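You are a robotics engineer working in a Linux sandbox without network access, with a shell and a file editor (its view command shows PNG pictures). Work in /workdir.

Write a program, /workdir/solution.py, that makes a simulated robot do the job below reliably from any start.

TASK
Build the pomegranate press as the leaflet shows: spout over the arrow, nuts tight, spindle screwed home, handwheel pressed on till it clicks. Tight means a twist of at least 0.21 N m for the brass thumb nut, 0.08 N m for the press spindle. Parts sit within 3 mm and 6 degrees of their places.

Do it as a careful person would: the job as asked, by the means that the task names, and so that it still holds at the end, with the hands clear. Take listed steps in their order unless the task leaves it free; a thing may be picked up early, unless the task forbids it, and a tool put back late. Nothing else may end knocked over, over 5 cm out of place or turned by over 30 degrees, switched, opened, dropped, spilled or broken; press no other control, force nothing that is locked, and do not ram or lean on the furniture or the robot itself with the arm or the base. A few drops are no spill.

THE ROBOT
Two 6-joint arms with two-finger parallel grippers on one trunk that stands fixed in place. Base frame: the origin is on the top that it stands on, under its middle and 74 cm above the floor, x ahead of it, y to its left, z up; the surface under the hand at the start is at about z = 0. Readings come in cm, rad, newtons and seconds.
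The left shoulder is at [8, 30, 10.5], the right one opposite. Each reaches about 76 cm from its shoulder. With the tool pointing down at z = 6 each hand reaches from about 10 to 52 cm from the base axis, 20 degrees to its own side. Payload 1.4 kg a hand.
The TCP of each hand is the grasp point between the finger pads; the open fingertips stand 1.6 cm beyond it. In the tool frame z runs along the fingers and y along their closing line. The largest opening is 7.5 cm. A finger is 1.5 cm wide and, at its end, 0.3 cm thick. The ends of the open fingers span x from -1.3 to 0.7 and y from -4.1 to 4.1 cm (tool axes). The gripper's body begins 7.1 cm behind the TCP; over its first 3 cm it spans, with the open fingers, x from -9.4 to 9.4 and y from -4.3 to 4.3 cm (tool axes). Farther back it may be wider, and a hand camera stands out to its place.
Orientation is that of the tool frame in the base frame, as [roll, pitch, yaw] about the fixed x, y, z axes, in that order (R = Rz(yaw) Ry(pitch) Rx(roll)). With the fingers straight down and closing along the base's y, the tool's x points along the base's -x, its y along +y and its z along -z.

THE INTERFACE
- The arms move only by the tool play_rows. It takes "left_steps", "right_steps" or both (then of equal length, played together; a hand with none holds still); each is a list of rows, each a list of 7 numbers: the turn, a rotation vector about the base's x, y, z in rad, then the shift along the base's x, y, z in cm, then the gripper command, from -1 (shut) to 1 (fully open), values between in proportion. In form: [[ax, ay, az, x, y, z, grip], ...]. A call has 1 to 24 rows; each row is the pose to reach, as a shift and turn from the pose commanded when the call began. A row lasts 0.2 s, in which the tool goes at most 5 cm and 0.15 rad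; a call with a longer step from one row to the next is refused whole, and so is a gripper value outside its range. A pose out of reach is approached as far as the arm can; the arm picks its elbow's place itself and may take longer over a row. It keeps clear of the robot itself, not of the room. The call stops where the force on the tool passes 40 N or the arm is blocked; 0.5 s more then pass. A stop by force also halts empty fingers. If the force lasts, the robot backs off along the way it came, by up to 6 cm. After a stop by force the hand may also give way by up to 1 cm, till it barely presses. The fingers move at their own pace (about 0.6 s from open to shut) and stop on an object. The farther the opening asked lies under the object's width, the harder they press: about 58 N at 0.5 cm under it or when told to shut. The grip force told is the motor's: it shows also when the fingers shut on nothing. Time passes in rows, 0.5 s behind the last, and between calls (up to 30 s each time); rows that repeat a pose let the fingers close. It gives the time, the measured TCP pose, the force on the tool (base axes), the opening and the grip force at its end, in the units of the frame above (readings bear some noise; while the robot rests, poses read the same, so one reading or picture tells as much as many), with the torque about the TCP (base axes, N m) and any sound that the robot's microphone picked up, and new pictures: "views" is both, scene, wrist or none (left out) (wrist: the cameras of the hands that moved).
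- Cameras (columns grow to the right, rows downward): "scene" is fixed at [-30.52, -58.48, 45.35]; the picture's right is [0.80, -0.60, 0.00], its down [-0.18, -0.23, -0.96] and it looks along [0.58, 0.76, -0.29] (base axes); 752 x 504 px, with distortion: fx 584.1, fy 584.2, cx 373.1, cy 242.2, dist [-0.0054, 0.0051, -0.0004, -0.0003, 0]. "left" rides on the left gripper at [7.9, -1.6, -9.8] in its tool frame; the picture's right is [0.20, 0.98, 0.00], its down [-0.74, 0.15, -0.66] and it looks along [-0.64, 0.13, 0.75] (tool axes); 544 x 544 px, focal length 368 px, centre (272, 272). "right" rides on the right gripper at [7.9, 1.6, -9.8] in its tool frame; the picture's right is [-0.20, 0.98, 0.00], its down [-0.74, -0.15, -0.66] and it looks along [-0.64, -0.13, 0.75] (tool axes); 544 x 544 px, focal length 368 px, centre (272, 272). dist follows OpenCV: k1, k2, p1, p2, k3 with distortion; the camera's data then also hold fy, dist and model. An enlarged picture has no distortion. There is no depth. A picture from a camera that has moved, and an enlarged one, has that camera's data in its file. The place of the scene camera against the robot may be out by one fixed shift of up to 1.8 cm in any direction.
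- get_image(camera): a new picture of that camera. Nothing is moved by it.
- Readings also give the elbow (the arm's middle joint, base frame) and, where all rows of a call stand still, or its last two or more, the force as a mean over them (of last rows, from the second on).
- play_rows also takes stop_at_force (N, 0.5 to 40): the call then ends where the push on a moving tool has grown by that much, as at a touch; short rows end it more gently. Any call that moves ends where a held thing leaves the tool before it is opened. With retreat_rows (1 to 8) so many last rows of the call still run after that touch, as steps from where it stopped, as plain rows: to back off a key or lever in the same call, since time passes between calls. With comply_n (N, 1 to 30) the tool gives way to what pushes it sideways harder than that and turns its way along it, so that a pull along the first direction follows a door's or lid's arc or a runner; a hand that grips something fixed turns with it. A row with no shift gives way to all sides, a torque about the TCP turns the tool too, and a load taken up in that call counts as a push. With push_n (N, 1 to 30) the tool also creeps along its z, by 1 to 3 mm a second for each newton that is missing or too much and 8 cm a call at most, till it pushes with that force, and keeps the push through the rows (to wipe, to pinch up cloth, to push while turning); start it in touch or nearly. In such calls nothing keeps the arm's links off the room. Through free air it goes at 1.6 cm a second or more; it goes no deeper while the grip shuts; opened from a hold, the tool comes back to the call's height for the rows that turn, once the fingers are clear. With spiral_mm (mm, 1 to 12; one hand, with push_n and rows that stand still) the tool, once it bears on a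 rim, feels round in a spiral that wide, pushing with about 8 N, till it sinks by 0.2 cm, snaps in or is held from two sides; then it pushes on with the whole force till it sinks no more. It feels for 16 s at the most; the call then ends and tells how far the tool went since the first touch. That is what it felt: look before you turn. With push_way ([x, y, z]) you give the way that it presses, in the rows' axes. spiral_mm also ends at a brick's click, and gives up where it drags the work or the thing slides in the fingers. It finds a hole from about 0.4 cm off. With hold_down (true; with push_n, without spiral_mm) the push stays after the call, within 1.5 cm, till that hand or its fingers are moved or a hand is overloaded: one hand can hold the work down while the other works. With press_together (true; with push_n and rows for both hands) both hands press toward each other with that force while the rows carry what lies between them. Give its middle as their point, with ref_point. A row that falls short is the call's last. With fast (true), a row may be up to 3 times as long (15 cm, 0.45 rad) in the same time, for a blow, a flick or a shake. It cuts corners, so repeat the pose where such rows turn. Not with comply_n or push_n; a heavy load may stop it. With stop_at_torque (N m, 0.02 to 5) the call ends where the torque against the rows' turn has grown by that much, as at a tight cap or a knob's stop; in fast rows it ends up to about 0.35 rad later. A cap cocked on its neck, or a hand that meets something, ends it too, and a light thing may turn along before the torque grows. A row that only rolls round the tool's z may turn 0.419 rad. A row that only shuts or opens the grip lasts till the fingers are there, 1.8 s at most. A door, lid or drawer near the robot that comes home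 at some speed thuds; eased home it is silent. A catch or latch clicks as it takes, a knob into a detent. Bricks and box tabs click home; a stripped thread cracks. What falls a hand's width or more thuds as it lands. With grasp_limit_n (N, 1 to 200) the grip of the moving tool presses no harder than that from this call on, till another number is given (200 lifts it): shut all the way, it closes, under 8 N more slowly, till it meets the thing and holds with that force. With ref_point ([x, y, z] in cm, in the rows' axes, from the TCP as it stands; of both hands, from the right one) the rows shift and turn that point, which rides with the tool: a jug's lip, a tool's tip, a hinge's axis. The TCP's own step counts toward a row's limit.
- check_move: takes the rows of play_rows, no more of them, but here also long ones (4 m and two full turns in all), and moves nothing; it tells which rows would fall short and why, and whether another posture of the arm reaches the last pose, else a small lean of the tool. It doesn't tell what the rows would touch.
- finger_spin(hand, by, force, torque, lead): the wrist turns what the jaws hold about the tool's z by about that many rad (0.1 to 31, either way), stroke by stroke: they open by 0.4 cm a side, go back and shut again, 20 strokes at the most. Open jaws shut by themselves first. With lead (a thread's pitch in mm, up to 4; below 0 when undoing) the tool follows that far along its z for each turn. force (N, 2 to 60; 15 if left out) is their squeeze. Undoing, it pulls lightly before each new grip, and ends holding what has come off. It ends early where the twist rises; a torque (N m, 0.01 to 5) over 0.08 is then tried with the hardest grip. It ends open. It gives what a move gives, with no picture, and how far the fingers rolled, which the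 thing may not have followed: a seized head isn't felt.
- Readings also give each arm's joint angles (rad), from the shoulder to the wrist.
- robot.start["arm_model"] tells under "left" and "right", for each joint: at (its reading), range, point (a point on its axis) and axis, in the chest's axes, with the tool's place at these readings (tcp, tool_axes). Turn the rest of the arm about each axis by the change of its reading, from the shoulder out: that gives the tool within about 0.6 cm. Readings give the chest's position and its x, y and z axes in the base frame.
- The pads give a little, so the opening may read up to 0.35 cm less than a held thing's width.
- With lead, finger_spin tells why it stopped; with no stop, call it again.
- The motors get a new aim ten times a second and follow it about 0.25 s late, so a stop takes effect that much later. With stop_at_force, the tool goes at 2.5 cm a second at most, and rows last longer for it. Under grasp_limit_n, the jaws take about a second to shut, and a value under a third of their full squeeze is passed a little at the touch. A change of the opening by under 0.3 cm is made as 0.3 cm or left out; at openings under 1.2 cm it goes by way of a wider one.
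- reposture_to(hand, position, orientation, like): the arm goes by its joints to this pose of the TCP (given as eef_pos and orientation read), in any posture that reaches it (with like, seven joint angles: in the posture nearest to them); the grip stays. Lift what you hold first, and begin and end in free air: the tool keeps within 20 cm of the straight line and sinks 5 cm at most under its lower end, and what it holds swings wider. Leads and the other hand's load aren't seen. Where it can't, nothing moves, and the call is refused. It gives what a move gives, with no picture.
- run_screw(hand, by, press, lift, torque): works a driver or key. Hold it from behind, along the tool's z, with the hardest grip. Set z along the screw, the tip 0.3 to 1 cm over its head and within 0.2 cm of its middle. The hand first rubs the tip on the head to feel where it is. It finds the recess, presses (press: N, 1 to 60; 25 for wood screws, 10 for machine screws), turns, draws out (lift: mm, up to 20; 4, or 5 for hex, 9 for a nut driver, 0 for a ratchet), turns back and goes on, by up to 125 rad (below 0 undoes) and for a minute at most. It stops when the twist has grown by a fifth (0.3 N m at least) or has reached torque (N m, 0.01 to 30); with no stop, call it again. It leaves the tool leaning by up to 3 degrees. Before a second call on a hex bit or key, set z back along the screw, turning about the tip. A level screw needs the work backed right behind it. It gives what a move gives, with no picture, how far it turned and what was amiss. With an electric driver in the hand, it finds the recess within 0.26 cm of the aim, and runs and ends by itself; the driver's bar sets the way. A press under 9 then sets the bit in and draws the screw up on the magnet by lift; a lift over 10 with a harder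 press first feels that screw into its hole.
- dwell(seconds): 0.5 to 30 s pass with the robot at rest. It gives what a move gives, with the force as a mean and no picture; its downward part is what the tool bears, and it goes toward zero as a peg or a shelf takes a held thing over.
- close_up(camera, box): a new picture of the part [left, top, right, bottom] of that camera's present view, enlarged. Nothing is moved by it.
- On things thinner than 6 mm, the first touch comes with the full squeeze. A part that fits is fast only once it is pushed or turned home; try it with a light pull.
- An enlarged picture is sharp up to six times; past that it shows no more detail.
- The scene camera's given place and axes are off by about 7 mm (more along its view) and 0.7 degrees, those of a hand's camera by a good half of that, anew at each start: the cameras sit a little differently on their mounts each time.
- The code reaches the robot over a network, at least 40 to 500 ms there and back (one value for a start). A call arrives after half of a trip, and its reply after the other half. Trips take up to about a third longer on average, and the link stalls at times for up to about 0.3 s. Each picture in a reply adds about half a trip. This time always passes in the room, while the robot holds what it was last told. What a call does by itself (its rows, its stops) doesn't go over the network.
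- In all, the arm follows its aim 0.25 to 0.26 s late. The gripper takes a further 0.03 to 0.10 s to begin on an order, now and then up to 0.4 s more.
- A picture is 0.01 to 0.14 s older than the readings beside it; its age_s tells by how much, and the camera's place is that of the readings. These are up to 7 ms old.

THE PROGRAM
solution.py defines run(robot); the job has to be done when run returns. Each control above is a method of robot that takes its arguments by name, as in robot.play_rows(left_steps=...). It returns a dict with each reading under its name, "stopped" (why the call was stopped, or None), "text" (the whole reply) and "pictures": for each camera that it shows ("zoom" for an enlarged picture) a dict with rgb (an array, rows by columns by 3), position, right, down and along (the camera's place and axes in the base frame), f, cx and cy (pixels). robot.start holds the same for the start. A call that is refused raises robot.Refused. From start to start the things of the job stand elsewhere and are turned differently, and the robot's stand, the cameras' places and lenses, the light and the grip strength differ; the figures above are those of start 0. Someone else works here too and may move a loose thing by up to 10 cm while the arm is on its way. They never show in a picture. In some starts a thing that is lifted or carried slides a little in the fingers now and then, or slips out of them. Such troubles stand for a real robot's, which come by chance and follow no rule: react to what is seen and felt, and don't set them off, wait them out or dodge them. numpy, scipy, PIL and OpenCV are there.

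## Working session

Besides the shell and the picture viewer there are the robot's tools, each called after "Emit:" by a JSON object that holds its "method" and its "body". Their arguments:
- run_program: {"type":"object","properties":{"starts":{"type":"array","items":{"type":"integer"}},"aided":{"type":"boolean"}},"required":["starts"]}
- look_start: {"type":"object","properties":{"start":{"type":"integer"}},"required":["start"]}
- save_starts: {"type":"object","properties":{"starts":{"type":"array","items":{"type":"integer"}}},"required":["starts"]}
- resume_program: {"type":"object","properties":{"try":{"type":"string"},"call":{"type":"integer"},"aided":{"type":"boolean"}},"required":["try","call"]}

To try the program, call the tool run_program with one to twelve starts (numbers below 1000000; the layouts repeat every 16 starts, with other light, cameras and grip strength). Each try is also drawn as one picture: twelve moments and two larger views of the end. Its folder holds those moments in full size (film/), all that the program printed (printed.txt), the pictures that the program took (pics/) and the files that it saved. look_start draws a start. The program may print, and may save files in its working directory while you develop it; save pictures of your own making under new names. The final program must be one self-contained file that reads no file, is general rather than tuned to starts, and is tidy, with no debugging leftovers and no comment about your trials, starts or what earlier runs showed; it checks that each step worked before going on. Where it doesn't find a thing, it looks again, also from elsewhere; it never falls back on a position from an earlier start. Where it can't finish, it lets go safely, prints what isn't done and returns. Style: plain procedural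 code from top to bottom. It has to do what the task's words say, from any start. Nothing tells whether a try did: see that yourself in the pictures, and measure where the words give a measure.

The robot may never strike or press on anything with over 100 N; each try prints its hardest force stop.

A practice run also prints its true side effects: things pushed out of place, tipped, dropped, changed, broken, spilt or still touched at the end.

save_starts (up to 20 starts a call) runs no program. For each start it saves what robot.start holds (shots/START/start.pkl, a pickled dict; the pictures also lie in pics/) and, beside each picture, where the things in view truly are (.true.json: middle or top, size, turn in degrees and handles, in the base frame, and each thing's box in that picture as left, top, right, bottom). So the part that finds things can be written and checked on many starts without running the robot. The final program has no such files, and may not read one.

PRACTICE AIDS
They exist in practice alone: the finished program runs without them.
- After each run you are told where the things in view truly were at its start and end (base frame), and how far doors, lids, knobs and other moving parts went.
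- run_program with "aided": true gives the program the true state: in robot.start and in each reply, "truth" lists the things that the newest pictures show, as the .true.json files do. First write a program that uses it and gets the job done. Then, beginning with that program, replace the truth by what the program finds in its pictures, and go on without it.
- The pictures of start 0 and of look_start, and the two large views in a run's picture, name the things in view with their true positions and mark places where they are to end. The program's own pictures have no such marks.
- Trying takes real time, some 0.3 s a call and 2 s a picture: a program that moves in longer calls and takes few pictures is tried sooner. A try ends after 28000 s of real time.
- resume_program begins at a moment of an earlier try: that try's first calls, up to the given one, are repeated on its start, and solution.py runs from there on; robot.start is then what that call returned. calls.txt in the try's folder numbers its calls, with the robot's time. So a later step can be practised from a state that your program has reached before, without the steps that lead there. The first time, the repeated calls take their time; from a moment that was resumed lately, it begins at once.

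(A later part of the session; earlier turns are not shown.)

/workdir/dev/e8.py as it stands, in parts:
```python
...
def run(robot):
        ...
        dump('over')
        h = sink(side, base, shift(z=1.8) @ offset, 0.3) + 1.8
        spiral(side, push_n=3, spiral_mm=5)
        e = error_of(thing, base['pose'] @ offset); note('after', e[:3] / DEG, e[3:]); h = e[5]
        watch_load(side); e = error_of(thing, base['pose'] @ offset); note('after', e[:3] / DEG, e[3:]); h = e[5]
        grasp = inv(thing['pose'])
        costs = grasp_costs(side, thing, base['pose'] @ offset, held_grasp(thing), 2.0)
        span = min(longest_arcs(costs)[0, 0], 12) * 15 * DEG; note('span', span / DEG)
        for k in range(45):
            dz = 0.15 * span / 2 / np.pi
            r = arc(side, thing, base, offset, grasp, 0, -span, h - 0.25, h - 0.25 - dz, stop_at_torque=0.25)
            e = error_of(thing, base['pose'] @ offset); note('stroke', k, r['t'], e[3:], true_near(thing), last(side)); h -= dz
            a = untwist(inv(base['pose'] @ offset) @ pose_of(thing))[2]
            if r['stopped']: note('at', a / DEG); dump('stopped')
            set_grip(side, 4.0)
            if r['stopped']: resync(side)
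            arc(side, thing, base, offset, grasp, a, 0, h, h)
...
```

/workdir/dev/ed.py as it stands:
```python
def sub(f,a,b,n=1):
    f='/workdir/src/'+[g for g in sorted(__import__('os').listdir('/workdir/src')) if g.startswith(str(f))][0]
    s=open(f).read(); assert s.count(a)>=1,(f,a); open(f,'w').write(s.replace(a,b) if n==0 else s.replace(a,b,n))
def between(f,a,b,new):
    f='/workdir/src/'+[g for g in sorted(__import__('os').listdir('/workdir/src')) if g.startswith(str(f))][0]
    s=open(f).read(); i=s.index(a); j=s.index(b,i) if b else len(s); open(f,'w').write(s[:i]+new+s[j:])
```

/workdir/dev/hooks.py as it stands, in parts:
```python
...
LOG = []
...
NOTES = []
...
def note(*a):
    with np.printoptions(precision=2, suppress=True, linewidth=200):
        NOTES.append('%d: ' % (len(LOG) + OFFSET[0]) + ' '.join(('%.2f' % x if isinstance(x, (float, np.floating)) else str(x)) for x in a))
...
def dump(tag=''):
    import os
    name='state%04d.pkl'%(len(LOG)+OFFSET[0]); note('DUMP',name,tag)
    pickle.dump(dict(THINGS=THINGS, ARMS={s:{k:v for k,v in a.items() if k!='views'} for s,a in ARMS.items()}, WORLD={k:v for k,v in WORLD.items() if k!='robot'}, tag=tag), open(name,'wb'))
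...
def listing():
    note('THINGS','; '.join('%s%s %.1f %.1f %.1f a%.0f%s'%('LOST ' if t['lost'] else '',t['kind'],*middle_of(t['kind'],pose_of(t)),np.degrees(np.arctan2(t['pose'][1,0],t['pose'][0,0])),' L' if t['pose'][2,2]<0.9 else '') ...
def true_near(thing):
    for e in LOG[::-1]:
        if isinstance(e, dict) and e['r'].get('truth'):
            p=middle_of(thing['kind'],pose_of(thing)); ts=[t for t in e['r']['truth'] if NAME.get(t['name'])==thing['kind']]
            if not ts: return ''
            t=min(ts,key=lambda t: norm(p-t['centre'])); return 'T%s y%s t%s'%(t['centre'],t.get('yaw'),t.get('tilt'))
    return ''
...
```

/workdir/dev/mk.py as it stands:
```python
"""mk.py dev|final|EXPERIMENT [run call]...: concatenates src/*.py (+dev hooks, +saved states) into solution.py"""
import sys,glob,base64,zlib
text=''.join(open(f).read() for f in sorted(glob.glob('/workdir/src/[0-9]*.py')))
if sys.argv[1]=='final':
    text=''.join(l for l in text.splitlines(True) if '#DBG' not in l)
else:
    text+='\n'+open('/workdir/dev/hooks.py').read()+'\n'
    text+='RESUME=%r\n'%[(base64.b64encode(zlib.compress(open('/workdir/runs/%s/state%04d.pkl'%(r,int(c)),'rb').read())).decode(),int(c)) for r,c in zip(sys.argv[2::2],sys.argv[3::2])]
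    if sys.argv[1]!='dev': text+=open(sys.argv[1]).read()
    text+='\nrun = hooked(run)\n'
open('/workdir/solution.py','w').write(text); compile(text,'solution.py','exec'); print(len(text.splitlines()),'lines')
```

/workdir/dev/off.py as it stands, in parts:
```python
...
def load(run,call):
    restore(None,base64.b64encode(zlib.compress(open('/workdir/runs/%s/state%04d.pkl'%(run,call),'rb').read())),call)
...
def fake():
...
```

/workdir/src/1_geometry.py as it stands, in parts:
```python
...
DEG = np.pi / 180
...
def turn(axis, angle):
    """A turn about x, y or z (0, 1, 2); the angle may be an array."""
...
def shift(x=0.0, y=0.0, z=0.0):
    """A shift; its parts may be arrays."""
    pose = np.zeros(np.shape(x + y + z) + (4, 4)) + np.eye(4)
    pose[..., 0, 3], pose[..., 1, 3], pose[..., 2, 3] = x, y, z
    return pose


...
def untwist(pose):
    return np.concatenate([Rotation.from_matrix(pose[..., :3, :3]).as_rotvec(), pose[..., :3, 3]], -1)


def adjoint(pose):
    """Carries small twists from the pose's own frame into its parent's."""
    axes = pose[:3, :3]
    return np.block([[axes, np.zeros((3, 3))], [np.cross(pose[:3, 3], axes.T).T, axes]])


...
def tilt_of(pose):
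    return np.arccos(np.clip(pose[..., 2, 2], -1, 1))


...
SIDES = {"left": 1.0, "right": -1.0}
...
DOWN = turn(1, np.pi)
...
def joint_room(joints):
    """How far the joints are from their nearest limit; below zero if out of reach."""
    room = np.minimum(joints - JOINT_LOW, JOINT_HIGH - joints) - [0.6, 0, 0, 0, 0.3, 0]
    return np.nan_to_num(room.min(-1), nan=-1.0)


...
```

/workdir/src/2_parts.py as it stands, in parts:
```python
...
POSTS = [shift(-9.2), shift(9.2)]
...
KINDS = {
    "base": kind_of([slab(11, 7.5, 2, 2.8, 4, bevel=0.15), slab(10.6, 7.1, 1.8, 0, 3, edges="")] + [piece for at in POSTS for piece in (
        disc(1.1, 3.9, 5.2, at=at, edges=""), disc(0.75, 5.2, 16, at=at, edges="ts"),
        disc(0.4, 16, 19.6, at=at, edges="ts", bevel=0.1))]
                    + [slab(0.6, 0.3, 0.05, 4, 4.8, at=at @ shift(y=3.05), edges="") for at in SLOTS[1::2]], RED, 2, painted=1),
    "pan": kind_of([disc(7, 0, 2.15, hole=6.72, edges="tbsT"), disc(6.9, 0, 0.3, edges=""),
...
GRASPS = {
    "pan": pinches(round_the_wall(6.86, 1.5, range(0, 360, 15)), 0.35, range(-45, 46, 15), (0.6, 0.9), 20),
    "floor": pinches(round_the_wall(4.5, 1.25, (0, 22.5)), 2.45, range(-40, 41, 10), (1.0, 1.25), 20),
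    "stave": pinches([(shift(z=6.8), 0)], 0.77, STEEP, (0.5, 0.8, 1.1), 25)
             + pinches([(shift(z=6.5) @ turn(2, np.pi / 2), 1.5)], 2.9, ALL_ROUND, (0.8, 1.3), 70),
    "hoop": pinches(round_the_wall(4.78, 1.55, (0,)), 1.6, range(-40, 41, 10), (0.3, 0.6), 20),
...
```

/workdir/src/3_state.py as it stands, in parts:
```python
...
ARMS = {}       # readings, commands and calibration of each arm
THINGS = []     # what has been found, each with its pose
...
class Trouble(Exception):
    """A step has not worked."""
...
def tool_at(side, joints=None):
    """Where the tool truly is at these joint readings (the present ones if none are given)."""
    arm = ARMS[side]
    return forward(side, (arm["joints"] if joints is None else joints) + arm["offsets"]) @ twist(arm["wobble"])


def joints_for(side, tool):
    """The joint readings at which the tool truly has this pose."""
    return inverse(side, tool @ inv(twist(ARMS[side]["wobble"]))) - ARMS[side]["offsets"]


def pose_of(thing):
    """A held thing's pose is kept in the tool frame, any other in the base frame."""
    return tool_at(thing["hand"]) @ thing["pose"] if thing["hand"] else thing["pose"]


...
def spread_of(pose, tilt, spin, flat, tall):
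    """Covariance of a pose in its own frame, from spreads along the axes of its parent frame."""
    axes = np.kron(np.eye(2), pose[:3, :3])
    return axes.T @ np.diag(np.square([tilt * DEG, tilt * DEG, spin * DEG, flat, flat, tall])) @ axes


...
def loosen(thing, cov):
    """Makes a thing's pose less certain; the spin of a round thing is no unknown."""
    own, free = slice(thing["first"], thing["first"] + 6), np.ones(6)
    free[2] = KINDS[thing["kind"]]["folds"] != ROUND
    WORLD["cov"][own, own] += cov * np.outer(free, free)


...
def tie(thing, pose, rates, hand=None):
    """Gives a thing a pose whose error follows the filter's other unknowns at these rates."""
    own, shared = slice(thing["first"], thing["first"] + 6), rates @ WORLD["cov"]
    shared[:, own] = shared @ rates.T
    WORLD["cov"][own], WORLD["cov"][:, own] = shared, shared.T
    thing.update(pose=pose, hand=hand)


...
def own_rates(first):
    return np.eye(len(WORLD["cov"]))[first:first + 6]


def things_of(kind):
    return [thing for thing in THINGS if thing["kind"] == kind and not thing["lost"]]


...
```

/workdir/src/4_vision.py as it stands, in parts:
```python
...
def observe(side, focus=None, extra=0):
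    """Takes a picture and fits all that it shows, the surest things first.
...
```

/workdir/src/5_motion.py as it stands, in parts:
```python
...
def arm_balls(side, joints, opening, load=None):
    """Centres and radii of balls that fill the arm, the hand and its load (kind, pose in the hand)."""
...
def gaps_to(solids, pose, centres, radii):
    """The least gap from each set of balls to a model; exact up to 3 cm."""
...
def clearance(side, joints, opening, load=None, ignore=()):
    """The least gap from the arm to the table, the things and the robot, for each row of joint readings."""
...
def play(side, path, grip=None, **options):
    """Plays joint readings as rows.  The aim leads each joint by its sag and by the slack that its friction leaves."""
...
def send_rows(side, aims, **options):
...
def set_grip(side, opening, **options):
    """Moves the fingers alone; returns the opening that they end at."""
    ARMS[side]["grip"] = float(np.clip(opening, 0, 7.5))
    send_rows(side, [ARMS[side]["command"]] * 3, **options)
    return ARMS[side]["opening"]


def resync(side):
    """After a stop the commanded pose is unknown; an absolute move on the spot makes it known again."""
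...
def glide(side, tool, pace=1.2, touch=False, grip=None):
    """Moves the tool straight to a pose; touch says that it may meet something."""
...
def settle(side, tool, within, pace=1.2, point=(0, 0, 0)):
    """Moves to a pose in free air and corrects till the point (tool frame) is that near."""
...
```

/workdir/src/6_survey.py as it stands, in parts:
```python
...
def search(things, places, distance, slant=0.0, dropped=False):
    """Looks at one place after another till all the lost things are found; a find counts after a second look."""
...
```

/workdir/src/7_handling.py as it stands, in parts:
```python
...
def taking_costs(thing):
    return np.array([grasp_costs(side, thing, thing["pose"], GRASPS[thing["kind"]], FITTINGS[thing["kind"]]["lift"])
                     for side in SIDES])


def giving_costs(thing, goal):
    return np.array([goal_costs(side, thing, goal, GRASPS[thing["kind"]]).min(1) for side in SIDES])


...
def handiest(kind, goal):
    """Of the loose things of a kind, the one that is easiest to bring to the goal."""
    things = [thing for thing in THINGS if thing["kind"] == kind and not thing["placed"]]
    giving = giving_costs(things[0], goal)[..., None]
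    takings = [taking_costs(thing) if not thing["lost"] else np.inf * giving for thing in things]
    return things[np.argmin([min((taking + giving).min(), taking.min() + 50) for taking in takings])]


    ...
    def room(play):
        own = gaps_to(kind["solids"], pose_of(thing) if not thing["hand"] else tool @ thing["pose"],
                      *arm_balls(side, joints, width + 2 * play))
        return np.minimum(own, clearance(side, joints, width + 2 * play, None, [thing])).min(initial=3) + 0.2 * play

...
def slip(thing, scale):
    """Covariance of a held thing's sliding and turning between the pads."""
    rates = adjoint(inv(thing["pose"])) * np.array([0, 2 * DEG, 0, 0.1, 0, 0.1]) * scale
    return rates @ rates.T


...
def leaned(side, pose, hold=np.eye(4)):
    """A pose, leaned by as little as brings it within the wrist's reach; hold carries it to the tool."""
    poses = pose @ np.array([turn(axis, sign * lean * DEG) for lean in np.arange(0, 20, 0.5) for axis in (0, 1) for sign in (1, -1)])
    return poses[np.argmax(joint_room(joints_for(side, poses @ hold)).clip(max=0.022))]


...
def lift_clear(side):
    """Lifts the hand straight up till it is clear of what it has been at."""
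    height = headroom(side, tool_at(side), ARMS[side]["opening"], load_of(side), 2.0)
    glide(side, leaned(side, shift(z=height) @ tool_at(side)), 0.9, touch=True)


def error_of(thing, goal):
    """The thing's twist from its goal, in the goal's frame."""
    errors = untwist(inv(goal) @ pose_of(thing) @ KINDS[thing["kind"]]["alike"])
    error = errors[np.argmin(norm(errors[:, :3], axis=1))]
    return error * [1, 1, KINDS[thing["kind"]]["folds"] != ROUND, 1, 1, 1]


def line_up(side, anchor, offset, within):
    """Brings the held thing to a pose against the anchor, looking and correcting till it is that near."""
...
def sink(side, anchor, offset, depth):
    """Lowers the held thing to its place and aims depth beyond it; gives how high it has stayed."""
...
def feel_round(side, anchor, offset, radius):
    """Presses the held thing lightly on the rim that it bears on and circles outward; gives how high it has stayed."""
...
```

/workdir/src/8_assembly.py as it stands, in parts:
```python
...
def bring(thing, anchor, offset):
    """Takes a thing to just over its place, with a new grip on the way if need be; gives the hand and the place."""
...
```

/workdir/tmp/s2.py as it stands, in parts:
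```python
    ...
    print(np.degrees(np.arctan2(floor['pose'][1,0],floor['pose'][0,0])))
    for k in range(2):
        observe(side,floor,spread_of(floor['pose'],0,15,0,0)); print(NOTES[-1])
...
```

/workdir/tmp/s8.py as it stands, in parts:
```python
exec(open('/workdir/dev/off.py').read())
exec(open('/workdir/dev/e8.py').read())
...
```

```bash
cd /workdir; cat > tmp/p1.py <<'EOF'
exec(open('/workdir/dev/ed.py').read())
between(7,'def insert(side',None,'''def spiral_in(side, anchor, offset):
    """Lets the robot's own search find the hole from the rim; gives how high the held thing has stayed."""
    thing = ARMS[side]["load"]
    send_rows(side, [ARMS[side]["command"]] * 2, push_n=3, push_way=[0, 0, -1], spiral_mm=6)
    resync(side)
    error = error_of(thing, anchor["pose"] @ offset)
    note("spiral", error[:3] / DEG, error[3:], true_near(thing), last(side))  #DBG
    return error[5]


def insert(side, anchor, offset):
    """Lowers the held thing as far as it goes by itself, feeling for the way in where it bears on a rim."""
    thing = ARMS[side]["load"]
    fitting = FITTINGS[thing["kind"]]
    offset, entry = shift(z=fitting["drop"]) @ offset, fitting["entry"] - fitting["drop"]
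    mouth = max(entry - 0.7, 0)
    for radius in fitting["searches"]:
        height = sink(side, anchor, shift(z=mouth) @ offset, 0.1) + mouth
        if height > mouth + 0.3:
            height = feel_round(side, anchor, offset, radius) if radius else spiral_in(side, anchor, offset)
        if mouth + 0.45 > height > 0:
            height = sink(side, anchor, offset, 0.3)
            if height > 0.2 and radius:
                height = min(feel_round(side, anchor, offset, radius), sink(side, anchor, offset, 0.5))
        if height < 0.42:
            sink(side, anchor, shift(z=height) @ offset, 0)
            return
        loosen(thing, slip(thing, 1))
        glide(side, leaned(side, shift(z=entry + 0.5 - height) @ tool_at(side)), 0.6, touch=True)
        line_up(side, anchor, shift(z=entry + 0.35) @ offset, 0.07)
    raise Trouble("the " + thing["kind"] + " does not go into its place")


# ---------------------------------------------------------------- screwing

def turning_room(side, thing, axis, opening):
    """The hand's angle round a thing's axis, and the angles between which it can swing there."""
    frame = inv(axis) @ tool_at(side) @ inv(thing["grasp"])
    now = np.arctan2(frame[1, 0], frame[0, 0])
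    angles = now + np.arange(-40, 41) * 5 * DEG
    joints = joints_for(side, axis @ turn(2, angles) @ thing["grasp"])
    gaps = clearance(side, np.nan_to_num(joints), opening, None, [thing])
    blocked = np.flatnonzero(np.r_[True, (joint_room(joints) < 0.04) | (gaps < min(gaps[40] - 0.1, 0.8)), True]) - 1
    first, last = blocked[blocked > 41].min() - 1, blocked[blocked < 39].max() + 1
    return now, angles[first], angles[max(last, first - 32)]


def swing(side, thing, axis, start, end, fall=0.0, step=0.13, **options):
    """Takes the hand round a thing's axis from one angle to another, sinking by fall on the way."""
    count = int(abs(end - start) / step) + 2
    speed = np.minimum(np.minimum(np.arange(count) + 1, np.arange(count)[::-1] + 1), 2.0)
    parts = np.cumsum(speed) / speed.sum()
    tools = axis @ shift(z=-fall * parts) @ turn(2, start + (end - start) * parts) @ thing["grasp"]
    return play(side, joints_for(side, tools), **options)["stopped"]


def stroke(side, thing, anchor, offset, torque, step):
    """Turns a gripped thing clockwise as far as the hand can, opens, swings back and looks.

    Gives the angle at which the twist rose to torque, or None if it did not.
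    """
    opening, height = thing["width"] + 2.6, error_of(thing, anchor["pose"] @ offset)[5]
    axis = anchor["pose"] @ offset @ shift(z=height)
    start, first, last = turning_room(side, thing, axis, opening)
    fall = FITTINGS[thing["kind"]]["thread"] * (start - last) / (2 * np.pi)
    stopped = swing(side, thing, axis @ shift(z=-0.15), start, last, fall, step, stop_at_torque=torque)
    end = turning_room(side, thing, axis, opening)[0]
    turned = (start - end + 1) % (2 * np.pi) - 1
    note("stroke", LOG[-1]["r"].get("t"), height, "room", (first - start) / DEG, (last - start) / DEG, "turned", turned / DEG, stopped, true_near(thing), globals()["last"](side))  #DBG
    set_grip(side, opening)
    if stopped:
        resync(side)
    ARMS[side]["load"] = None
    place = offset @ shift(z=height - fall * turned / (start - last))
    tie(thing, anchor["pose"] @ place, adjoint(inv(place)) @ own_rates(anchor["first"]))
    loosen(thing, spread_of(thing["pose"], 1.5, 0, 0.05, 0.15))
    swing(side, thing, thing["pose"] @ shift(z=0.2), start - turned, first)
    note("back", true_near(thing), globals()["last"](side))  #DBG
    observe(side, thing)
    error = error_of(thing, anchor["pose"] @ offset)
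    note("seen", error[:3] / DEG, error[3:])  #DBG
    settle(side, anchor["pose"] @ offset @ shift(z=error[5]) @ turn(2, first) @ thing["grasp"], 0.15, 0.7)
    return turned if stopped else None
''')
between(2,'def fitting(',None,'''def fitting(entry, rise, lift=3.0, drop=0.0, thread=0.0, searches=(0.25, 0.35, 0.5)):
    """How a part goes in: from this high over its place it meets others, the hand comes from rise above and has
    lifted it by lift, it is let go drop above its place, and its thread, if any, has this pitch.  searches are the
    radii in which to feel for the way in, one after the other; 0 stands for the robot's own search."""
    return dict(entry=entry, rise=rise, lift=lift, drop=drop, thread=thread, searches=searches)


FITTINGS = {"pan": fitting(0.7, 5), "floor": fitting(1.85, 5), "stave": fitting(1.3, 9, 9), "hoop": fitting(1.45, 3.5),
            "plunger": fitting(6.6, 8.5, 5), "bar": fitting(3.6, 4.8),
            "washer": fitting(1.95, 3.2, drop=0.8, searches=(0, 0, 0)),
            "nut": fitting(1.7, 3.3, drop=0.7, thread=0.15, searches=(0, 0, 0)),
            "spindle": fitting(3.05, 4.7, drop=2.3, thread=0.2, searches=(0, 0, 0)),
            "wheel": fitting(1.0, 2.5, drop=0.3, searches=(0, 0, 0))}
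''')
EOF
python tmp/p1.py
cat > dev/e9.py <<'EOF'
def screwing(side, thing, base, offset, torques):
    stops = 0
    for k in range(45):
        t = stroke(side, thing, base, offset, torques[stops], 0.13 if not stops else 0.04)
        h = error_of(thing, base['pose'] @ offset)[5]
        if t is not None and h < 0.4:
            stops += 1
            if stops == len(torques): break
        w = set_grip(side, 0, grasp_limit_n=200 if stops else 20); note('shut', w, last(side), true_near(thing))
    lift_clear(side); set_grip(side, 5, grasp_limit_n=200); thing['placed'] = True; dump(thing['kind'])
def run(robot):
    call = resume(robot)
    base, bar = things_of('base')[0], things_of('bar')[0]
    side = 'left'; thing = ARMS[side]['load']
    post = min([p @ shift(z=17.93) for p in POSTS], key=lambda p: norm((base['pose'] @ p - pose_of(thing))[:3, 3]))
    offset = min(post @ KINDS['nut']['alike'], key=lambda o: norm(base['pose'] @ o - pose_of(thing)))
    insert(side, base, offset)
    screwing(side, thing, base, offset, [0.15, 0.2, 0.3, 0.3, 0.45, 0.6])
    post = vacant('nut', base, [p @ shift(z=17.93) for p in POSTS])[0]
    thing = handiest('nut', base['pose'] @ post)
    side, offset = bring(thing, base, post)
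    insert(side, base, offset)
    screwing(side, thing, base, offset, [0.2, 0.3])
    thing = things_of('spindle')[0]
    side, offset = bring(thing, base, shift(z=14.55))
    dump('over')
    for z in (3.0, 2.6, 2.2, 1.8):
        h = sink(side, base, shift(z=z) @ offset, 0) + z
        if h > z + 0.35: break
    dump('in')
    screwing(side, thing, base, offset, [0.12, 0.15, 0.25])
EOF
python dev/mk.py dev/e9.py 018_start32 649
cat > tmp/s9.py <<'EOF'
exec(open('/workdir/dev/off.py').read())
exec(open('/workdir/dev/e9.py').read().replace('range(45)','range(2)'))
resume=lambda r:0; dump=lambda *a:0; last=lambda s:''
load('018_start32',649); F=fake(); NOTES[:]=[]
vacant=lambda k,b,ps:[max(ps,key=lambda p: min(norm((b['pose']@p-t['pose'])[:3,3]) for t in things_of(k) if t['placed']))]
t0=time.time()
try: run(F)
except Exception: print(traceback.format_exc()[-900:])
print('\n'.join(n for n in NOTES if any(k in n for k in('plan','span','TROUBLE','sink','stroke')))); print(time.time()-t0)
EOF
python tmp/s9.py
```

```text
1896 lines
Traceback (most recent call last):
  File "/workdir/tmp/s9.py", line 7, in <module>
    try: run(F)
         ~~~^^^
  File "<string>", line 25, in run
  File "all", line 1746, in bring
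  File "all", line 1367, in plan
Trouble: the hand cannot get at the spindle

650: sink 0.10 [ 0. -0. -0.] [ 0.   0.  -0.1]  
651: sink 0.30 [ 0. -0. -0.] [ 0.   0.  -0.3]  
652: sink 0 [ 0. -0. -0.] [ 0. -0. -0.]  
653: stroke None 0.40 room 20.00 -110.00 turned 110.00 False  
657: stroke None 0.35 room 5.00 -130.00 turned 130.00 False  
662: plan nut 0 4.08 1.16 grasp [ 0.   -0.52  0.   -0.45  0.    1.78] False
673: sink 0.10 [-0.  0.  0.] [ 0.  -0.  -0.1]  
674: sink 0.30 [-0.  0.  0.] [ 0.  -0.  -0.3]  
675: sink 0 [-0.  0.  0.] [ 0. -0. -0.]  
676: stroke None 0.40 room 25.00 -105.00 turned 105.00 False  
680: stroke None 0.36 room 5.00 -130.00 turned 130.00 False  
1.9757182598114014
```

```bash
cd /workdir; cat > tmp/s10.py <<'EOF'
exec(open('/workdir/dev/off.py').read())
for R,c in (('018_start32',649),('017_start34',689)):
    load(R,c); NOTES[:]=[]; listing(); print(NOTES)
    t=things_of('spindle')[0]; print(t['pose'], np.degrees(tilt_of(t['pose'])))
    base=things_of('base')[0]
    tk=taking_costs(t); print(np.isfinite(tk).sum((1,2)))
    gv=giving_costs(t, base['pose']@shift(z=14.55)); print([(round(np.degrees(untwist(g[0]@DOWN)[1])),round(float(a),1)) for g,a in zip(GRASPS['spindle'],gv[0]) if np.isfinite(a)])
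    print([(round(np.degrees(untwist(g[0]@DOWN)[1])),round(float(a),1)) for g,a in zip(GRASPS['spindle'],tk.min((0,2))) if np.isfinite(a)])
EOF
python tmp/s10.py; python - <<'EOF'
import json,glob
for s in range(16):
    for f in sorted(glob.glob(f'/workdir/shots/{s}/pics/*scene.true.json')):
        d=json.load(open(f)); d=d if isinstance(d,list) else d.get('things')
        print(s,[(t['name'][:7],t.get('centre'),t.get('yaw'),t.get('tilt')) for t in d if t['name'] in('press spindle','handwheel')])
EOF
```

```text
['649: THINGS base 29.6 28.4 9.9 a-89; rack 24.0 4.2 0.9 a79; bar 29.5 28.4 16.9 a-90; pan 28.5 28.4 5.0 a-91; floor 29.4 28.4 5.1 a-179; hoop 29.5 28.4 12.1 a0; block 40.6 -4.5 1.4 a1; plunger 29.4 28.4 10.5 a0; wheel 50.7 65.3 1.1 a0; nut 46.9 5.7 0.7 a0; nut 29.5 37.6 20.7 a-180 L; spindle 58.4 -1.9 1.1 a-37 L pics 0']
[[ 0.8   0.09 -0.59 60.55]
 [-0.6   0.15 -0.79  0.9 ]
 [ 0.01  0.98  0.17  0.52]
 [ 0.    0.    0.    1.  ]] 79.97898619134826
[0 0]
[(-40, 2.8), (-40, 3.3), (-50, 2.7), (-50, 3.2), (-60, 2.8), (-60, 3.3), (-70, 3.1), (-70, 3.7)]
[]
['689: THINGS base 30.4 7.5 9.9 a-91; rack 18.6 -19.6 0.9 a94; bar 30.3 7.5 16.8 a89; pan 29.4 7.7 5.0 a-91; floor 30.3 7.7 5.1 a-46; hoop 30.3 7.7 12.1 a-135; block 43.3 -27.0 1.4 a6; plunger 30.4 7.8 10.5 a-46; wheel 59.6 39.3 1.1 a0; nut 47.6 -18.3 0.7 a0; nut 43.9 -2.4 0.7 a0; spindle 21.6 -32.7 1.3 a79 L pics 0']
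[[  0.19  -0.16   0.97  18.15]
 [  0.98   0.05  -0.19 -32.09]
 [ -0.02   0.99   0.17   0.66]
 [  0.     0.     0.     1.  ]] 80.21195570998171
[0 5]
[(-40, 2.6), (-40, 3.4), (-50, 2.5), (-50, 3.0), (-60, 2.6), (-60, 3.0), (-70, 2.8), (-70, 3.3), (-80, 3.5), (-80, 4.0), (-90, 3.7), (-90, 4.2)]
[(-80, 1.2), (-80, 1.5), (-90, 2.0)]
0 []
1 []
2 []
3 []
4 []
5 []
6 []
7 []
8 [('press s', [52.3, 19.4, 1.2], 48.0, 80)]
9 []
10 []
11 []
12 []
13 []
14 []
15 []
```

```bash
cd /workdir; python - <<'EOF'
import json,glob,pickle
for s in range(16):
    seen={}
    for f in sorted(glob.glob(f'/workdir/shots/{s}/pics/*.true.json')):
        d=json.load(open(f)); d=d if isinstance(d,list) else d.get('things')
        for t in d:
            if t['name'] in('press spindle','handwheel'): seen[t['name']]=(t.get('centre'),t.get('yaw'),t.get('tilt'))
    print(s,seen)
for r in sorted(glob.glob('/workdir/runs/*/log.pkl')):
    d=pickle.load(open(r,'rb')); log=d['log'] if isinstance(d,dict) else d
    seen={}
    for e in log:
        try:
            for t in e['r'].get('truth') or []:
                if t['name'] in('press spindle','handwheel'): seen.setdefault(t['name'],(t.get('centre'),t.get('yaw'),t.get('tilt')))
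        except Exception: pass
    if seen: print(r.split('/')[-2],seen)
EOF
```

```text
0 {}
1 {}
2 {}
3 {}
4 {}
5 {}
6 {}
7 {}
8 {'press spindle': ([52.3, 19.4, 1.2], 48.0, 80)}
9 {}
10 {}
11 {}
12 {}
13 {}
14 {}
15 {}
008_start8 {'press spindle': ([52.3, 19.4, 1.2], 48.0, 80), 'handwheel': ([55.1, 86.5, 1.2], 104.0, 0)}
010_start17 {'press spindle': ([55.7, 0.0, 1.2], -114.0, 80), 'handwheel': ([56.7, 60.9, 1.2], 169.0, 0)}
010_start21 {'press spindle': ([27.3, -6.8, 1.2], -57.0, 80)}
```

```bash
cd /workdir; ls runs/018_start32/film runs/017_start32 | grep -v jpg | head -40; cat runs/017_start32/printed.txt | tail; grep -h "detect spindle\|THINGS" runs/01[5-7]_start3*/notes.txt | cut -c1-420
```

```text
runs/017_start32:
calls.txt
film
film.png
log.pkl
notes.txt
pics
printed.txt
solution.py
state0089.pkl
state0124.pkl
state0150.pkl
state0181.pkl
state0210.pkl
state0242.pkl
state0274.pkl
state0304.pkl
state0335.pkl
state0364.pkl
state0424.pkl
state0453.pkl
state0493.pkl

runs/018_start32/film:
00_0s.png
01_48s.png
02_101s.png
03_144s.png
04_226s.png
05_334s.png
06_458s.png
07_632s.png
08_871s.png
09_1023s.png
10_1194s.png
11_1345s.png
493 no grasp takes the bar to its place
493 no grasp takes the bar to its place
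, grasp, alike, stop = plan(thing, anchor["pose"] @ offset)
                               ~~~~^^^^^^^^^^^^^^^^^^^^^^^^^^^^^^^^
  File "solution.py", line 1371, in plan
    raise Trouble("no grasp takes the " + thing["kind"] + " to its place")
<run_path>.Trouble: no grasp takes the bar to its place

calls 493 cpu 201
14: detect spindle 0.53 [61.44 -0.67  0.56]
23: detect spindle 0.63 [42.1  48.56  2.31]
35: detect spindle 0.53 [ 6.02 54.31  2.31]
45: detect spindle 0.65 [60.54  1.2   0.56]
47: detect spindle 0.54 [60.91  0.77  0.56]
49: detect spindle 0.75 [61.06  0.94  0.56]
49: THINGS base 29.7 28.4 9.9 a-89; rack 24.1 4.0 1.0 a80; bar 42.2 28.8 0.8 a91; pan 11.6 54.4 0.9 a1; floor 43.0 49.3 0.7 a16; hoop 39.7 9.6 1.1 a0; block 40.7 -4.5 1.4 a1; plunger 38.0 62.8 4.1 a0; wheel 50.7 65.1 1.1 a0; nut 46.9 5.8 0.7 a0; nut 14.5 3.9 0.6 a0; spindle 58.7 -1.8 1.0 a-38 L pics 22
23: detect spindle 0.73 [44.81 31.93  2.31]
45: detect spindle 0.72 [ 18.32 -32.39   0.56]
52: detect spindle 0.74 [ 17.84 -31.93   0.56]
52: THINGS base 30.4 7.4 9.9 a-91; rack 18.9 -19.5 1.0 a93; bar 47.2 9.4 0.8 a92; pan 27.2 33.0 1.0 a-61; floor 45.2 28.2 0.7 a37; hoop 38.3 -13.8 1.1 a0; block 43.4 -27.2 1.6 a6; plunger 45.0 41.5 4.2 a0; wheel 59.6 39.1 1.1 a0; nut 47.7 -18.4 0.7 a0; nut 43.9 -2.6 0.6 a0; spindle 21.6 -32.8 1.1 a78 L pics 23
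25: detect spindle 0.52 [42.32 48.14  2.31]
45: detect spindle 0.54 [60.79  1.13  0.56]
47: detect spindle 0.69 [60.76  1.13  0.56]
49: detect spindle 0.58 [61.32  0.85  0.56]
52: detect spindle 0.72 [60.62  1.47  0.56]
52: THINGS base 29.7 28.5 9.9 a-89; rack 24.2 4.0 1.0 a80; bar 42.4 29.0 0.8 a91; pan 10.8 54.7 1.2 a-33; floor 43.0 49.5 0.7 a-7; hoop 39.8 9.7 1.1 a0; block 40.8 -4.4 1.4 a1; plunger 38.0 63.0 4.1 a0; wheel 50.6 65.3 1.1 a0; nut 47.0 5.9 0.7 a0; nut 14.6 3.9 0.7 a0; spindle 58.6 -1.6 1.1 a-36 L pics 23
    for stave, slot in zip([t for t in THINGS if t['kind']=='stave'], slots): persist(set_in, stave, floor, slot @ shift(z=0.5))
43: detect spindle 0.85 [ 18.31 -32.12   0.56]
47: detect spindle 0.79 [ 18.27 -31.98   0.56]
47: THINGS base 30.4 7.6 9.9 a-91; rack 19.0 -19.5 1.0 a94; bar 47.2 9.6 0.8 a92; pan 27.1 33.1 1.1 a-60; floor 45.1 28.4 0.7 a30; hoop 38.3 -13.6 1.1 a0; block 43.6 -27.0 1.4 a6; plunger 44.9 41.7 4.2 a0; wheel 59.5 39.3 1.1 a0; nut 47.8 -18.2 0.7 a0; nut 44.0 -2.3 0.7 a0; spindle 21.7 -32.8 1.2 a79 L pics 20
    for stave, slot in zip([t for t in THINGS if t['kind']=='stave'], slots): persist(set_in, stave, floor, slot @ shift(z=0.5))
23: detect spindle 0.57 [42.15 47.61  2.31]
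39: detect spindle 0.52 [39.11  4.33  2.31]
51: detect spindle 0.54 [40.99 46.63  2.31]
53: detect spindle 0.53 [44.99 47.11  2.31]
55: detect spindle 0.51 [47.23 50.54  2.31]
59: detect spindle 0.51 [41.55 48.17  2.31]
61: detect spindle 0.57 [42.9  46.95  2.31]
63: detect spindle 0.58 [41.61 51.99  2.31]
67: detect spindle 0.58 [60.99  0.6   0.56]
82: detect spindle 0.52 [60.61  0.97  0.56]
84: detect spindle 0.73 [60.54  0.88  0.56]
86: detect spindle 0.61 [61.15  0.36  0.56]
89: detect spindle 0.64 [60.27  1.09  0.56]
89: THINGS base 29.5 28.5 9.9 a-89; rack 24.0 4.1 1.0 a80; bar 42.1 28.9 0.8 a91; pan 11.2 54.5 1.2 a-32; floor 42.8 49.3 0.7 a34; hoop 39.6 9.7 1.1 a0; block 40.6 -4.5 1.4 a1; plunger 37.9 62.8 4.2 a0; wheel 50.6 65.1 1.1 a0; nut 46.8 5.8 0.7 a0; nut 14.4 4.0 0.6 a0; spindle 58.4 -1.8 1.1 a-37 L pics 41
23: detect spindle 0.60 [47.87 29.97  2.31]
37: detect spindle 0.76 [ 18.25 -32.79   0.56]
43: detect spindle 0.85 [ 17.97 -31.85   0.56]
57: THINGS base 30.3 7.5 9.9 a-91; rack 18.8 -19.5 1.0 a94; bar 47.1 9.5 0.8 a92; pan 27.0 33.1 1.1 a-60; floor 45.1 28.3 0.7 a-4; hoop 38.2 -13.6 1.1 a0; block 43.4 -27.0 1.3 a6; plunger 44.9 41.6 4.2 a0; wheel 59.5 39.2 1.1 a0; nut 47.6 -18.3 0.7 a0; nut 43.8 -2.4 0.6 a0; spindle 21.5 -32.9 1.2 a78 L pics 25
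```

View /workdir/runs/018_start32/film.png

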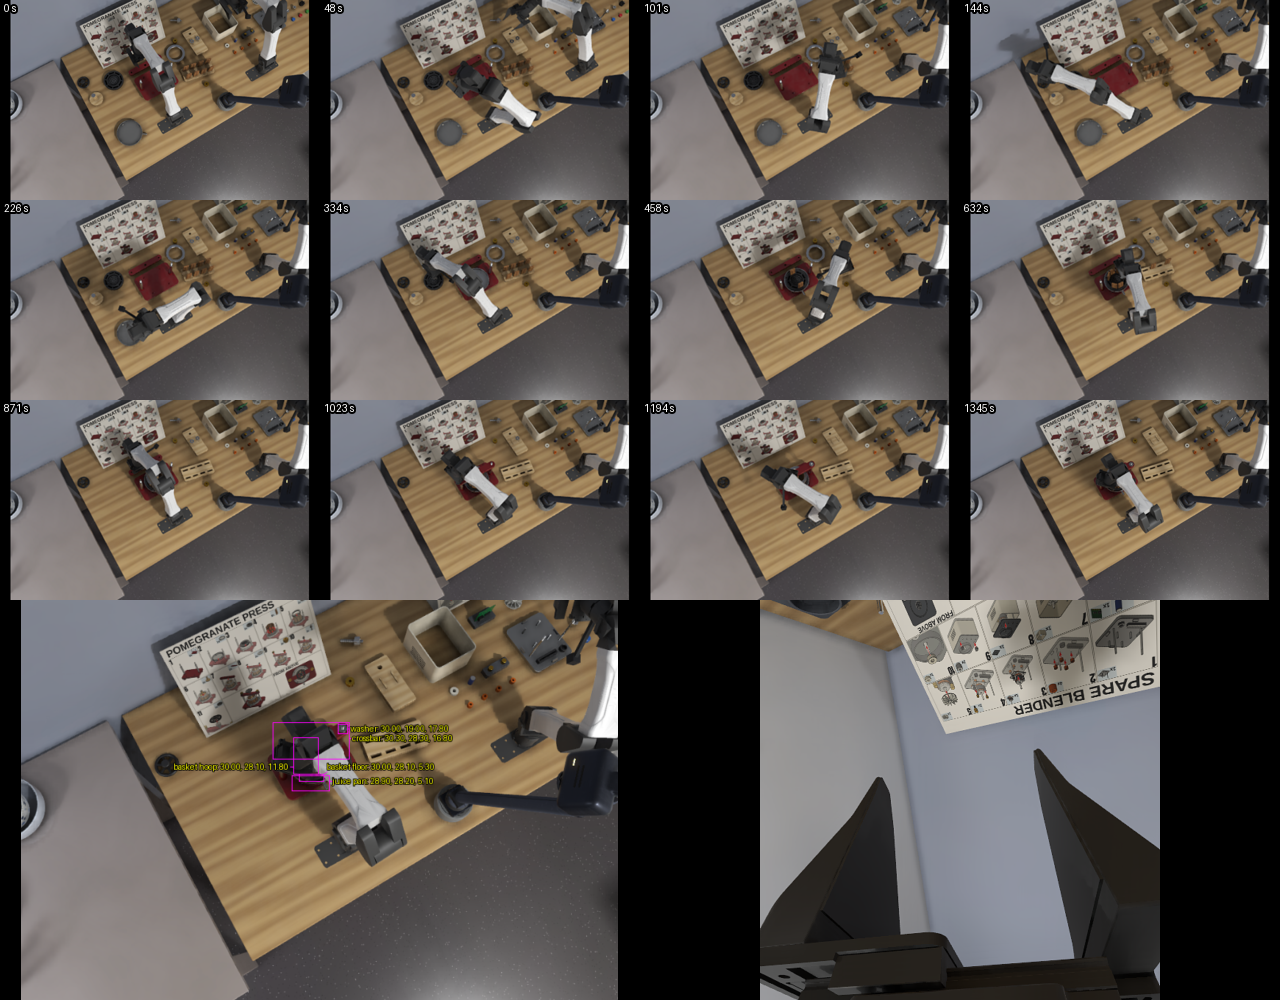

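```bash
cd /workdir; cat > tmp/s10.py <<'EOF'
exec(open('/workdir/dev/off.py').read())
load('018_start32',649)
t=things_of('spindle')[0]; kind=KINDS['spindle']
for side in SIDES:
  for g in GRASPS['spindle'][1::2]:
    tools=t['pose']@kind['alike']@g[0]
    j=joints_for(side,shift(z=np.array([0,3.0]))[:,None,None]@tools); room=joint_room(j).min(0)
    for k in np.flatnonzero(room>0.03):
        c,r=arm_balls(side,j[0,k][None],3.36); 
        if (c[0,:,2]-r).min()<-0.6: continue
        worst=min((gaps_to(KINDS[o['kind']]['solids'],o['pose'],c,r)[0],o['kind']) for o in THINGS if o is not t and not o['hand'])
        print(side,round(np.degrees(untwist(g[0]@DOWN)[1])),k,'room %.2f table %.2f'%(room[k],(c[0,:,2]-r).min()),worst,'own %.2f'%gaps_to(kind['solids'],t['pose'],c,r)[0], tools[k][:3,2])
EOF
python tmp/s10.py; python dev/mk.py dev/e9.py 018_start32 649 >/dev/null; cat runs/017_start32/printed.txt | head -3; ls runs/017_start32/pics | head -3
```

```text
493 no grasp takes the bar to its place
493 no grasp takes the bar to its place
, grasp, alike, stop = plan(thing, anchor["pose"] @ offset)
000_left.json
000_left.png
000_right.jsonTraceback (most recent call last):
  File "/workdir/tmp/s10.py", line 9, in <module>
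    c,r=arm_balls(side,j[0,k][None],3.36);
                       ~^^^^^
IndexError: index 10 is out of bounds for axis 1 with size 1
```

```bash
cd /workdir; sed -i 's/tools=t\[.pose.\]@kind\[.alike.\]@g\[0\]/tools=t["pose"]@kind["alike"]@g[0]/; s/\[:,None,None\]@tools/[:,None]@tools/' tmp/s10.py; python tmp/s10.py
```

```text
left 100 8 room 0.47 table -0.19 (np.float64(-5.1359769209564705), 'room') own 0.30 [ 0.21 -0.56 -0.8 ]
left 100 9 room 0.51 table -0.47 (np.float64(-4.1343949218567575), 'room') own 0.30 [ 0.39 -0.66 -0.65]
left 90 8 room 0.53 table -0.16 (np.float64(-3.228248692013783), 'room') own 0.31 [ 0.32 -0.43 -0.85]
left 90 9 room 0.47 table -0.44 (np.float64(-2.9471367302218026), 'room') own 0.31 [ 0.5  -0.53 -0.69]
left 80 8 room 0.48 table -0.11 (np.float64(-2.9076317503515723), 'room') own 0.30 [ 0.42 -0.28 -0.86]
left 80 9 room 0.42 table -0.41 (np.float64(-3.128441183930753), 'room') own 0.30 [ 0.6  -0.38 -0.71]
left 80 10 room 0.36 table -0.60 (np.float64(-2.508338946150867), 'room') own 0.30 [ 0.74 -0.45 -0.5 ]
left 70 8 room 0.43 table -0.16 (np.float64(-1.8776407861827515), 'room') own 0.30 [ 0.5  -0.13 -0.85]
left 70 9 room 0.38 table -0.42 (np.float64(-1.619708791959208), 'room') own 0.30 [ 0.67 -0.23 -0.7 ]
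left 70 10 room 0.32 table -0.57 (np.float64(-1.8705217901190736), 'room') own 0.30 [ 0.81 -0.29 -0.51]
left 60 8 room 0.37 table -0.22 (np.float64(-0.33593778489105364), 'room') own 0.30 [ 0.57  0.02 -0.82]
left 60 9 room 0.32 table -0.47 (np.float64(-0.11299857937031565), 'room') own 0.30 [ 0.73 -0.06 -0.68]
left 50 8 room 0.31 table -0.26 (np.float64(-1.4232772011511625), 'room') own 0.30 [ 0.63  0.18 -0.76]
left 50 9 room 0.26 table -0.51 (np.float64(-0.8721181626054835), 'room') own 0.30 [ 0.76  0.1  -0.64]
left 40 8 room 0.22 table -0.28 (np.float64(-2.767400899398137), 'room') own 0.30 [ 0.66  0.33 -0.68]
left 40 9 room 0.17 table -0.53 (np.float64(-2.4722334436644258), 'room') own 0.30 [ 0.77  0.26 -0.57]
left 30 9 room 0.03 table -0.54 (np.float64(-3.743705970826247), 'room') own 0.30 [ 0.76  0.42 -0.49]
left -50 21 room 0.55 table -0.47 (np.float64(-0.7699322066544332), 'block') own 0.30 [ 0.76  0.1  -0.64]
left -60 20 room 0.48 table -0.18 (np.float64(0.5382406951312504), 'block') own 0.30 [ 0.57  0.02 -0.82]
left -60 21 room 0.75 table -0.45 (np.float64(-0.42360100575191717), 'block') own 0.30 [ 0.73 -0.06 -0.68]
left -60 22 room 0.68 table -0.60 (np.float64(-1.2715952863188282), 'block') own 0.30 [ 0.86 -0.12 -0.5 ]
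left -70 20 room 0.69 table -0.14 (np.float64(0.07516325089395925), 'room') own 0.30 [ 0.5  -0.13 -0.85]
left -70 21 room 0.72 table -0.41 (np.float64(0.4349570224956114), 'block') own 0.30 [ 0.67 -0.23 -0.7 ]
left -70 22 room 0.75 table -0.57 (np.float64(-0.7300124989774335), 'block') own 0.30 [ 0.81 -0.29 -0.51]
left -80 20 room 0.64 table -0.11 (np.float64(-1.98315052917946), 'room') own 0.30 [ 0.42 -0.28 -0.86]
left -80 21 room 0.68 table -0.41 (np.float64(-1.182164074575772), 'room') own 0.30 [ 0.6  -0.38 -0.71]
left -90 20 room 0.59 table -0.18 (np.float64(-3.0222130213756544), 'room') own 0.31 [ 0.32 -0.43 -0.85]
left -90 21 room 0.64 table -0.47 (np.float64(-3.4932485077668702), 'room') own 0.31 [ 0.5  -0.53 -0.69]
left -100 20 room 0.54 table -0.23 (np.float64(-2.4133164738530737), 'room') own 0.30 [ 0.21 -0.56 -0.8 ]
left -100 21 room 0.60 table -0.51 (np.float64(-2.6263478890378393), 'room') own 0.30 [ 0.39 -0.66 -0.65]
left -110 20 room 0.48 table -0.27 (np.float64(-2.765361937529279), 'room') own 0.30 [ 0.1  -0.67 -0.74]
left -110 21 room 0.55 table -0.53 (np.float64(-2.145584350447288), 'room') own 0.30 [ 0.27 -0.77 -0.59]
left -120 20 room 0.40 table -0.28 (np.float64(-1.7713213588375283), 'room') own 0.30 [-0.02 -0.76 -0.65]
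left -120 21 room 0.44 table -0.54 (np.float64(-2.272311967113061), 'room') own 0.30 [ 0.14 -0.85 -0.51]
right 70 9 room 0.59 table -0.42 (np.float64(-1.619708791959215), 'room') own 0.30 [ 0.67 -0.23 -0.7 ]
right 70 10 room 0.37 table -0.57 (np.float64(-1.8705217901190523), 'room') own 0.30 [ 0.81 -0.29 -0.51]
right 60 8 room 0.69 table -0.22 (np.float64(-0.3359377848910614), 'room') own 0.30 [ 0.57  0.02 -0.82]
right 60 9 room 0.71 table -0.47 (np.float64(-0.11299857937031565), 'room') own 0.30 [ 0.73 -0.06 -0.68]
right 50 6 room 0.43 table 0.54 (np.float64(-0.5142955482877449), 'room') own 0.30 [ 0.31  0.39 -0.87]
right 50 7 room 0.76 table 0.10 (np.float64(-0.12192719363464599), 'room') own 0.30 [ 0.47  0.28 -0.84]
right 50 8 room 1.03 table -0.26 (np.float64(0.1400424715948616), 'room') own 0.30 [ 0.63  0.18 -0.76]
right 50 9 room 0.85 table -0.51 (np.float64(0.2537606476407457), 'room') own 0.30 [ 0.76  0.1  -0.64]
right 40 4 room 0.40 table -0.25 (np.float64(-2.7864815276020822), 'room') own 0.30 [ 0.14  0.71 -0.69]
right 40 5 room 0.69 table 0.13 (np.float64(-1.2408037486464318), 'room') own 0.30 [ 0.26  0.61 -0.75]
right 40 6 room 0.89 table 0.52 (np.float64(-1.1494440682394045), 'room') own 0.30 [ 0.39  0.51 -0.77]
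right 40 7 room 1.09 table 0.08 (np.float64(-1.1369186998559082), 'room') own 0.30 [ 0.53  0.41 -0.74]
right 40 8 room 1.18 table -0.28 (np.float64(-1.2040812266521093), 'room') own 0.30 [ 0.66  0.33 -0.68]
right 40 9 room 1.01 table -0.53 (np.float64(-1.3463546334181857), 'room') own 0.30 [ 0.77  0.26 -0.57]
right 30 3 room 0.35 table -0.52 (np.float64(-4.86082048314285), 'room') own 0.30 [ 0.2   0.84 -0.5 ]
right 30 4 room 0.51 table -0.25 (np.float64(-2.593972113386198), 'room') own 0.30 [ 0.27  0.77 -0.58]
right 30 5 room 0.68 table 0.12 (np.float64(-1.1302136787440207), 'room') own 0.30 [ 0.36  0.69 -0.63]
right 30 6 room 0.84 table 0.05 (np.float64(-1.4471939651462535), 'room') own 0.30 [ 0.47  0.61 -0.64]
right 30 7 room 1.00 table -0.32 (np.float64(-1.8179581841159398), 'room') own 0.30 [ 0.57  0.53 -0.62]
right 30 8 room 1.15 table -0.55 (np.float64(-2.2172393668471124), 'room') own 0.30 [ 0.67  0.47 -0.57]
right 20 3 room 0.39 table -0.51 (np.float64(-4.338822156195609), 'room') own 0.30 [ 0.34  0.85 -0.41]
```

Emit:
{"method": "resume_program", "body": {"try": "018_start32", "call": 649, "aided": true}}

```text
start 32: the program ran to its end; ended at 1193 s after 19 calls; force stops 0; side effects: none; picture: runs/019_start32/film.png
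truly, at the start (base frame, cm): juice pan middle [11.7, 54.2, 1.1], turned -34.0 degrees; basket floor middle [43.6, 48.6, 0.9], turned -101.0 degrees; oak stave middle [23.0, 10.9, 4.3], turned -101.0 degrees; oak stave middle [22.2, 6.4, 4.3], turned -101.0 degrees; oak stave middle [21.3, 2.0, 4.3], turned -101.0 degrees; oak stave middle [20.4, -2.4, 4.3], turned -101.0 degrees; oak stave middle [27.7, 9.9, 4.3], turned -101.0 degrees; oak stave middle [26.9, 5.5, 4.3], turned -101.0 degrees; oak stave middle [26.0, 1.1, 4.3], turned -101.0 degrees; oak stave middle [25.1, -3.3, 4.3], turned -101.0 degrees; basket hoop middle [39.8, 9.2, 0.9], turned -86.0 degrees; pressing plunger middle [38.9, 62.1, 4.2], turned -79.0 degrees; crossbar middle [42.6, 28.2, 0.8], turned -90.0 degrees; washer middle [41.1, -3.0, 2.7], turned -90.0 degrees; washer middle [41.1, -7.0, 2.7], turned -90.0 degrees; brass thumb nut middle [14.5, 3.8, 1.0], turned -57.0 degrees
truly, at the end (base frame, cm): juice pan middle [28.7, 28.0, 5.1], turned -91.0 degrees; basket floor middle [29.8, 28.0, 5.3], turned -90.0 degrees; oak stave middle [25.4, 28.0, 8.5], turned -90.0 degrees; oak stave middle [26.7, 31.1, 8.6], turned 45.0 degrees; basket hoop middle [29.8, 27.9, 11.8], turned -86.0 degrees; pressing plunger middle [29.8, 28.0, 10.4], turned -123.0 degrees; crossbar middle [29.9, 27.9, 16.8], turned 90.0 degrees; washer middle [29.9, 37.2, 17.8], turned -53.0 degrees; washer middle [29.9, 18.8, 17.8], turned -82.0 degrees; brass thumb nut middle [30.0, 37.2, 19.5], turned 121.0 degrees; brass thumb nut middle [46.9, 5.2, 1.0], turned 150.0 degrees; press spindle middle [58.4, -2.5, 1.2], turned 2.0 degrees; handwheel middle [51.5, 64.3, 1.2], turned 120.0 degrees; press frame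 middle [30.0, 28.0, 9.8], turned -90.0 degrees; carbon brush middle [28.7, -37.9, 2.0], turned -90.0 degrees; carbon brush middle [28.7, -33.1, 2.0], turned -90.0 degrees
ine 1112, in settle
    glide(side, tool, pace)
    ~~~~~^^^^^^^^^^^^^^^^^^
  File "solution.py", line 1098, in glide
    path = straight(side, tool)
  File "solution.py", line 1092, in straight
    raise Trouble("a straight move is out of reach")
<run_path>.Trouble: a straight move is out of reach

calls 19 cpu 1
```

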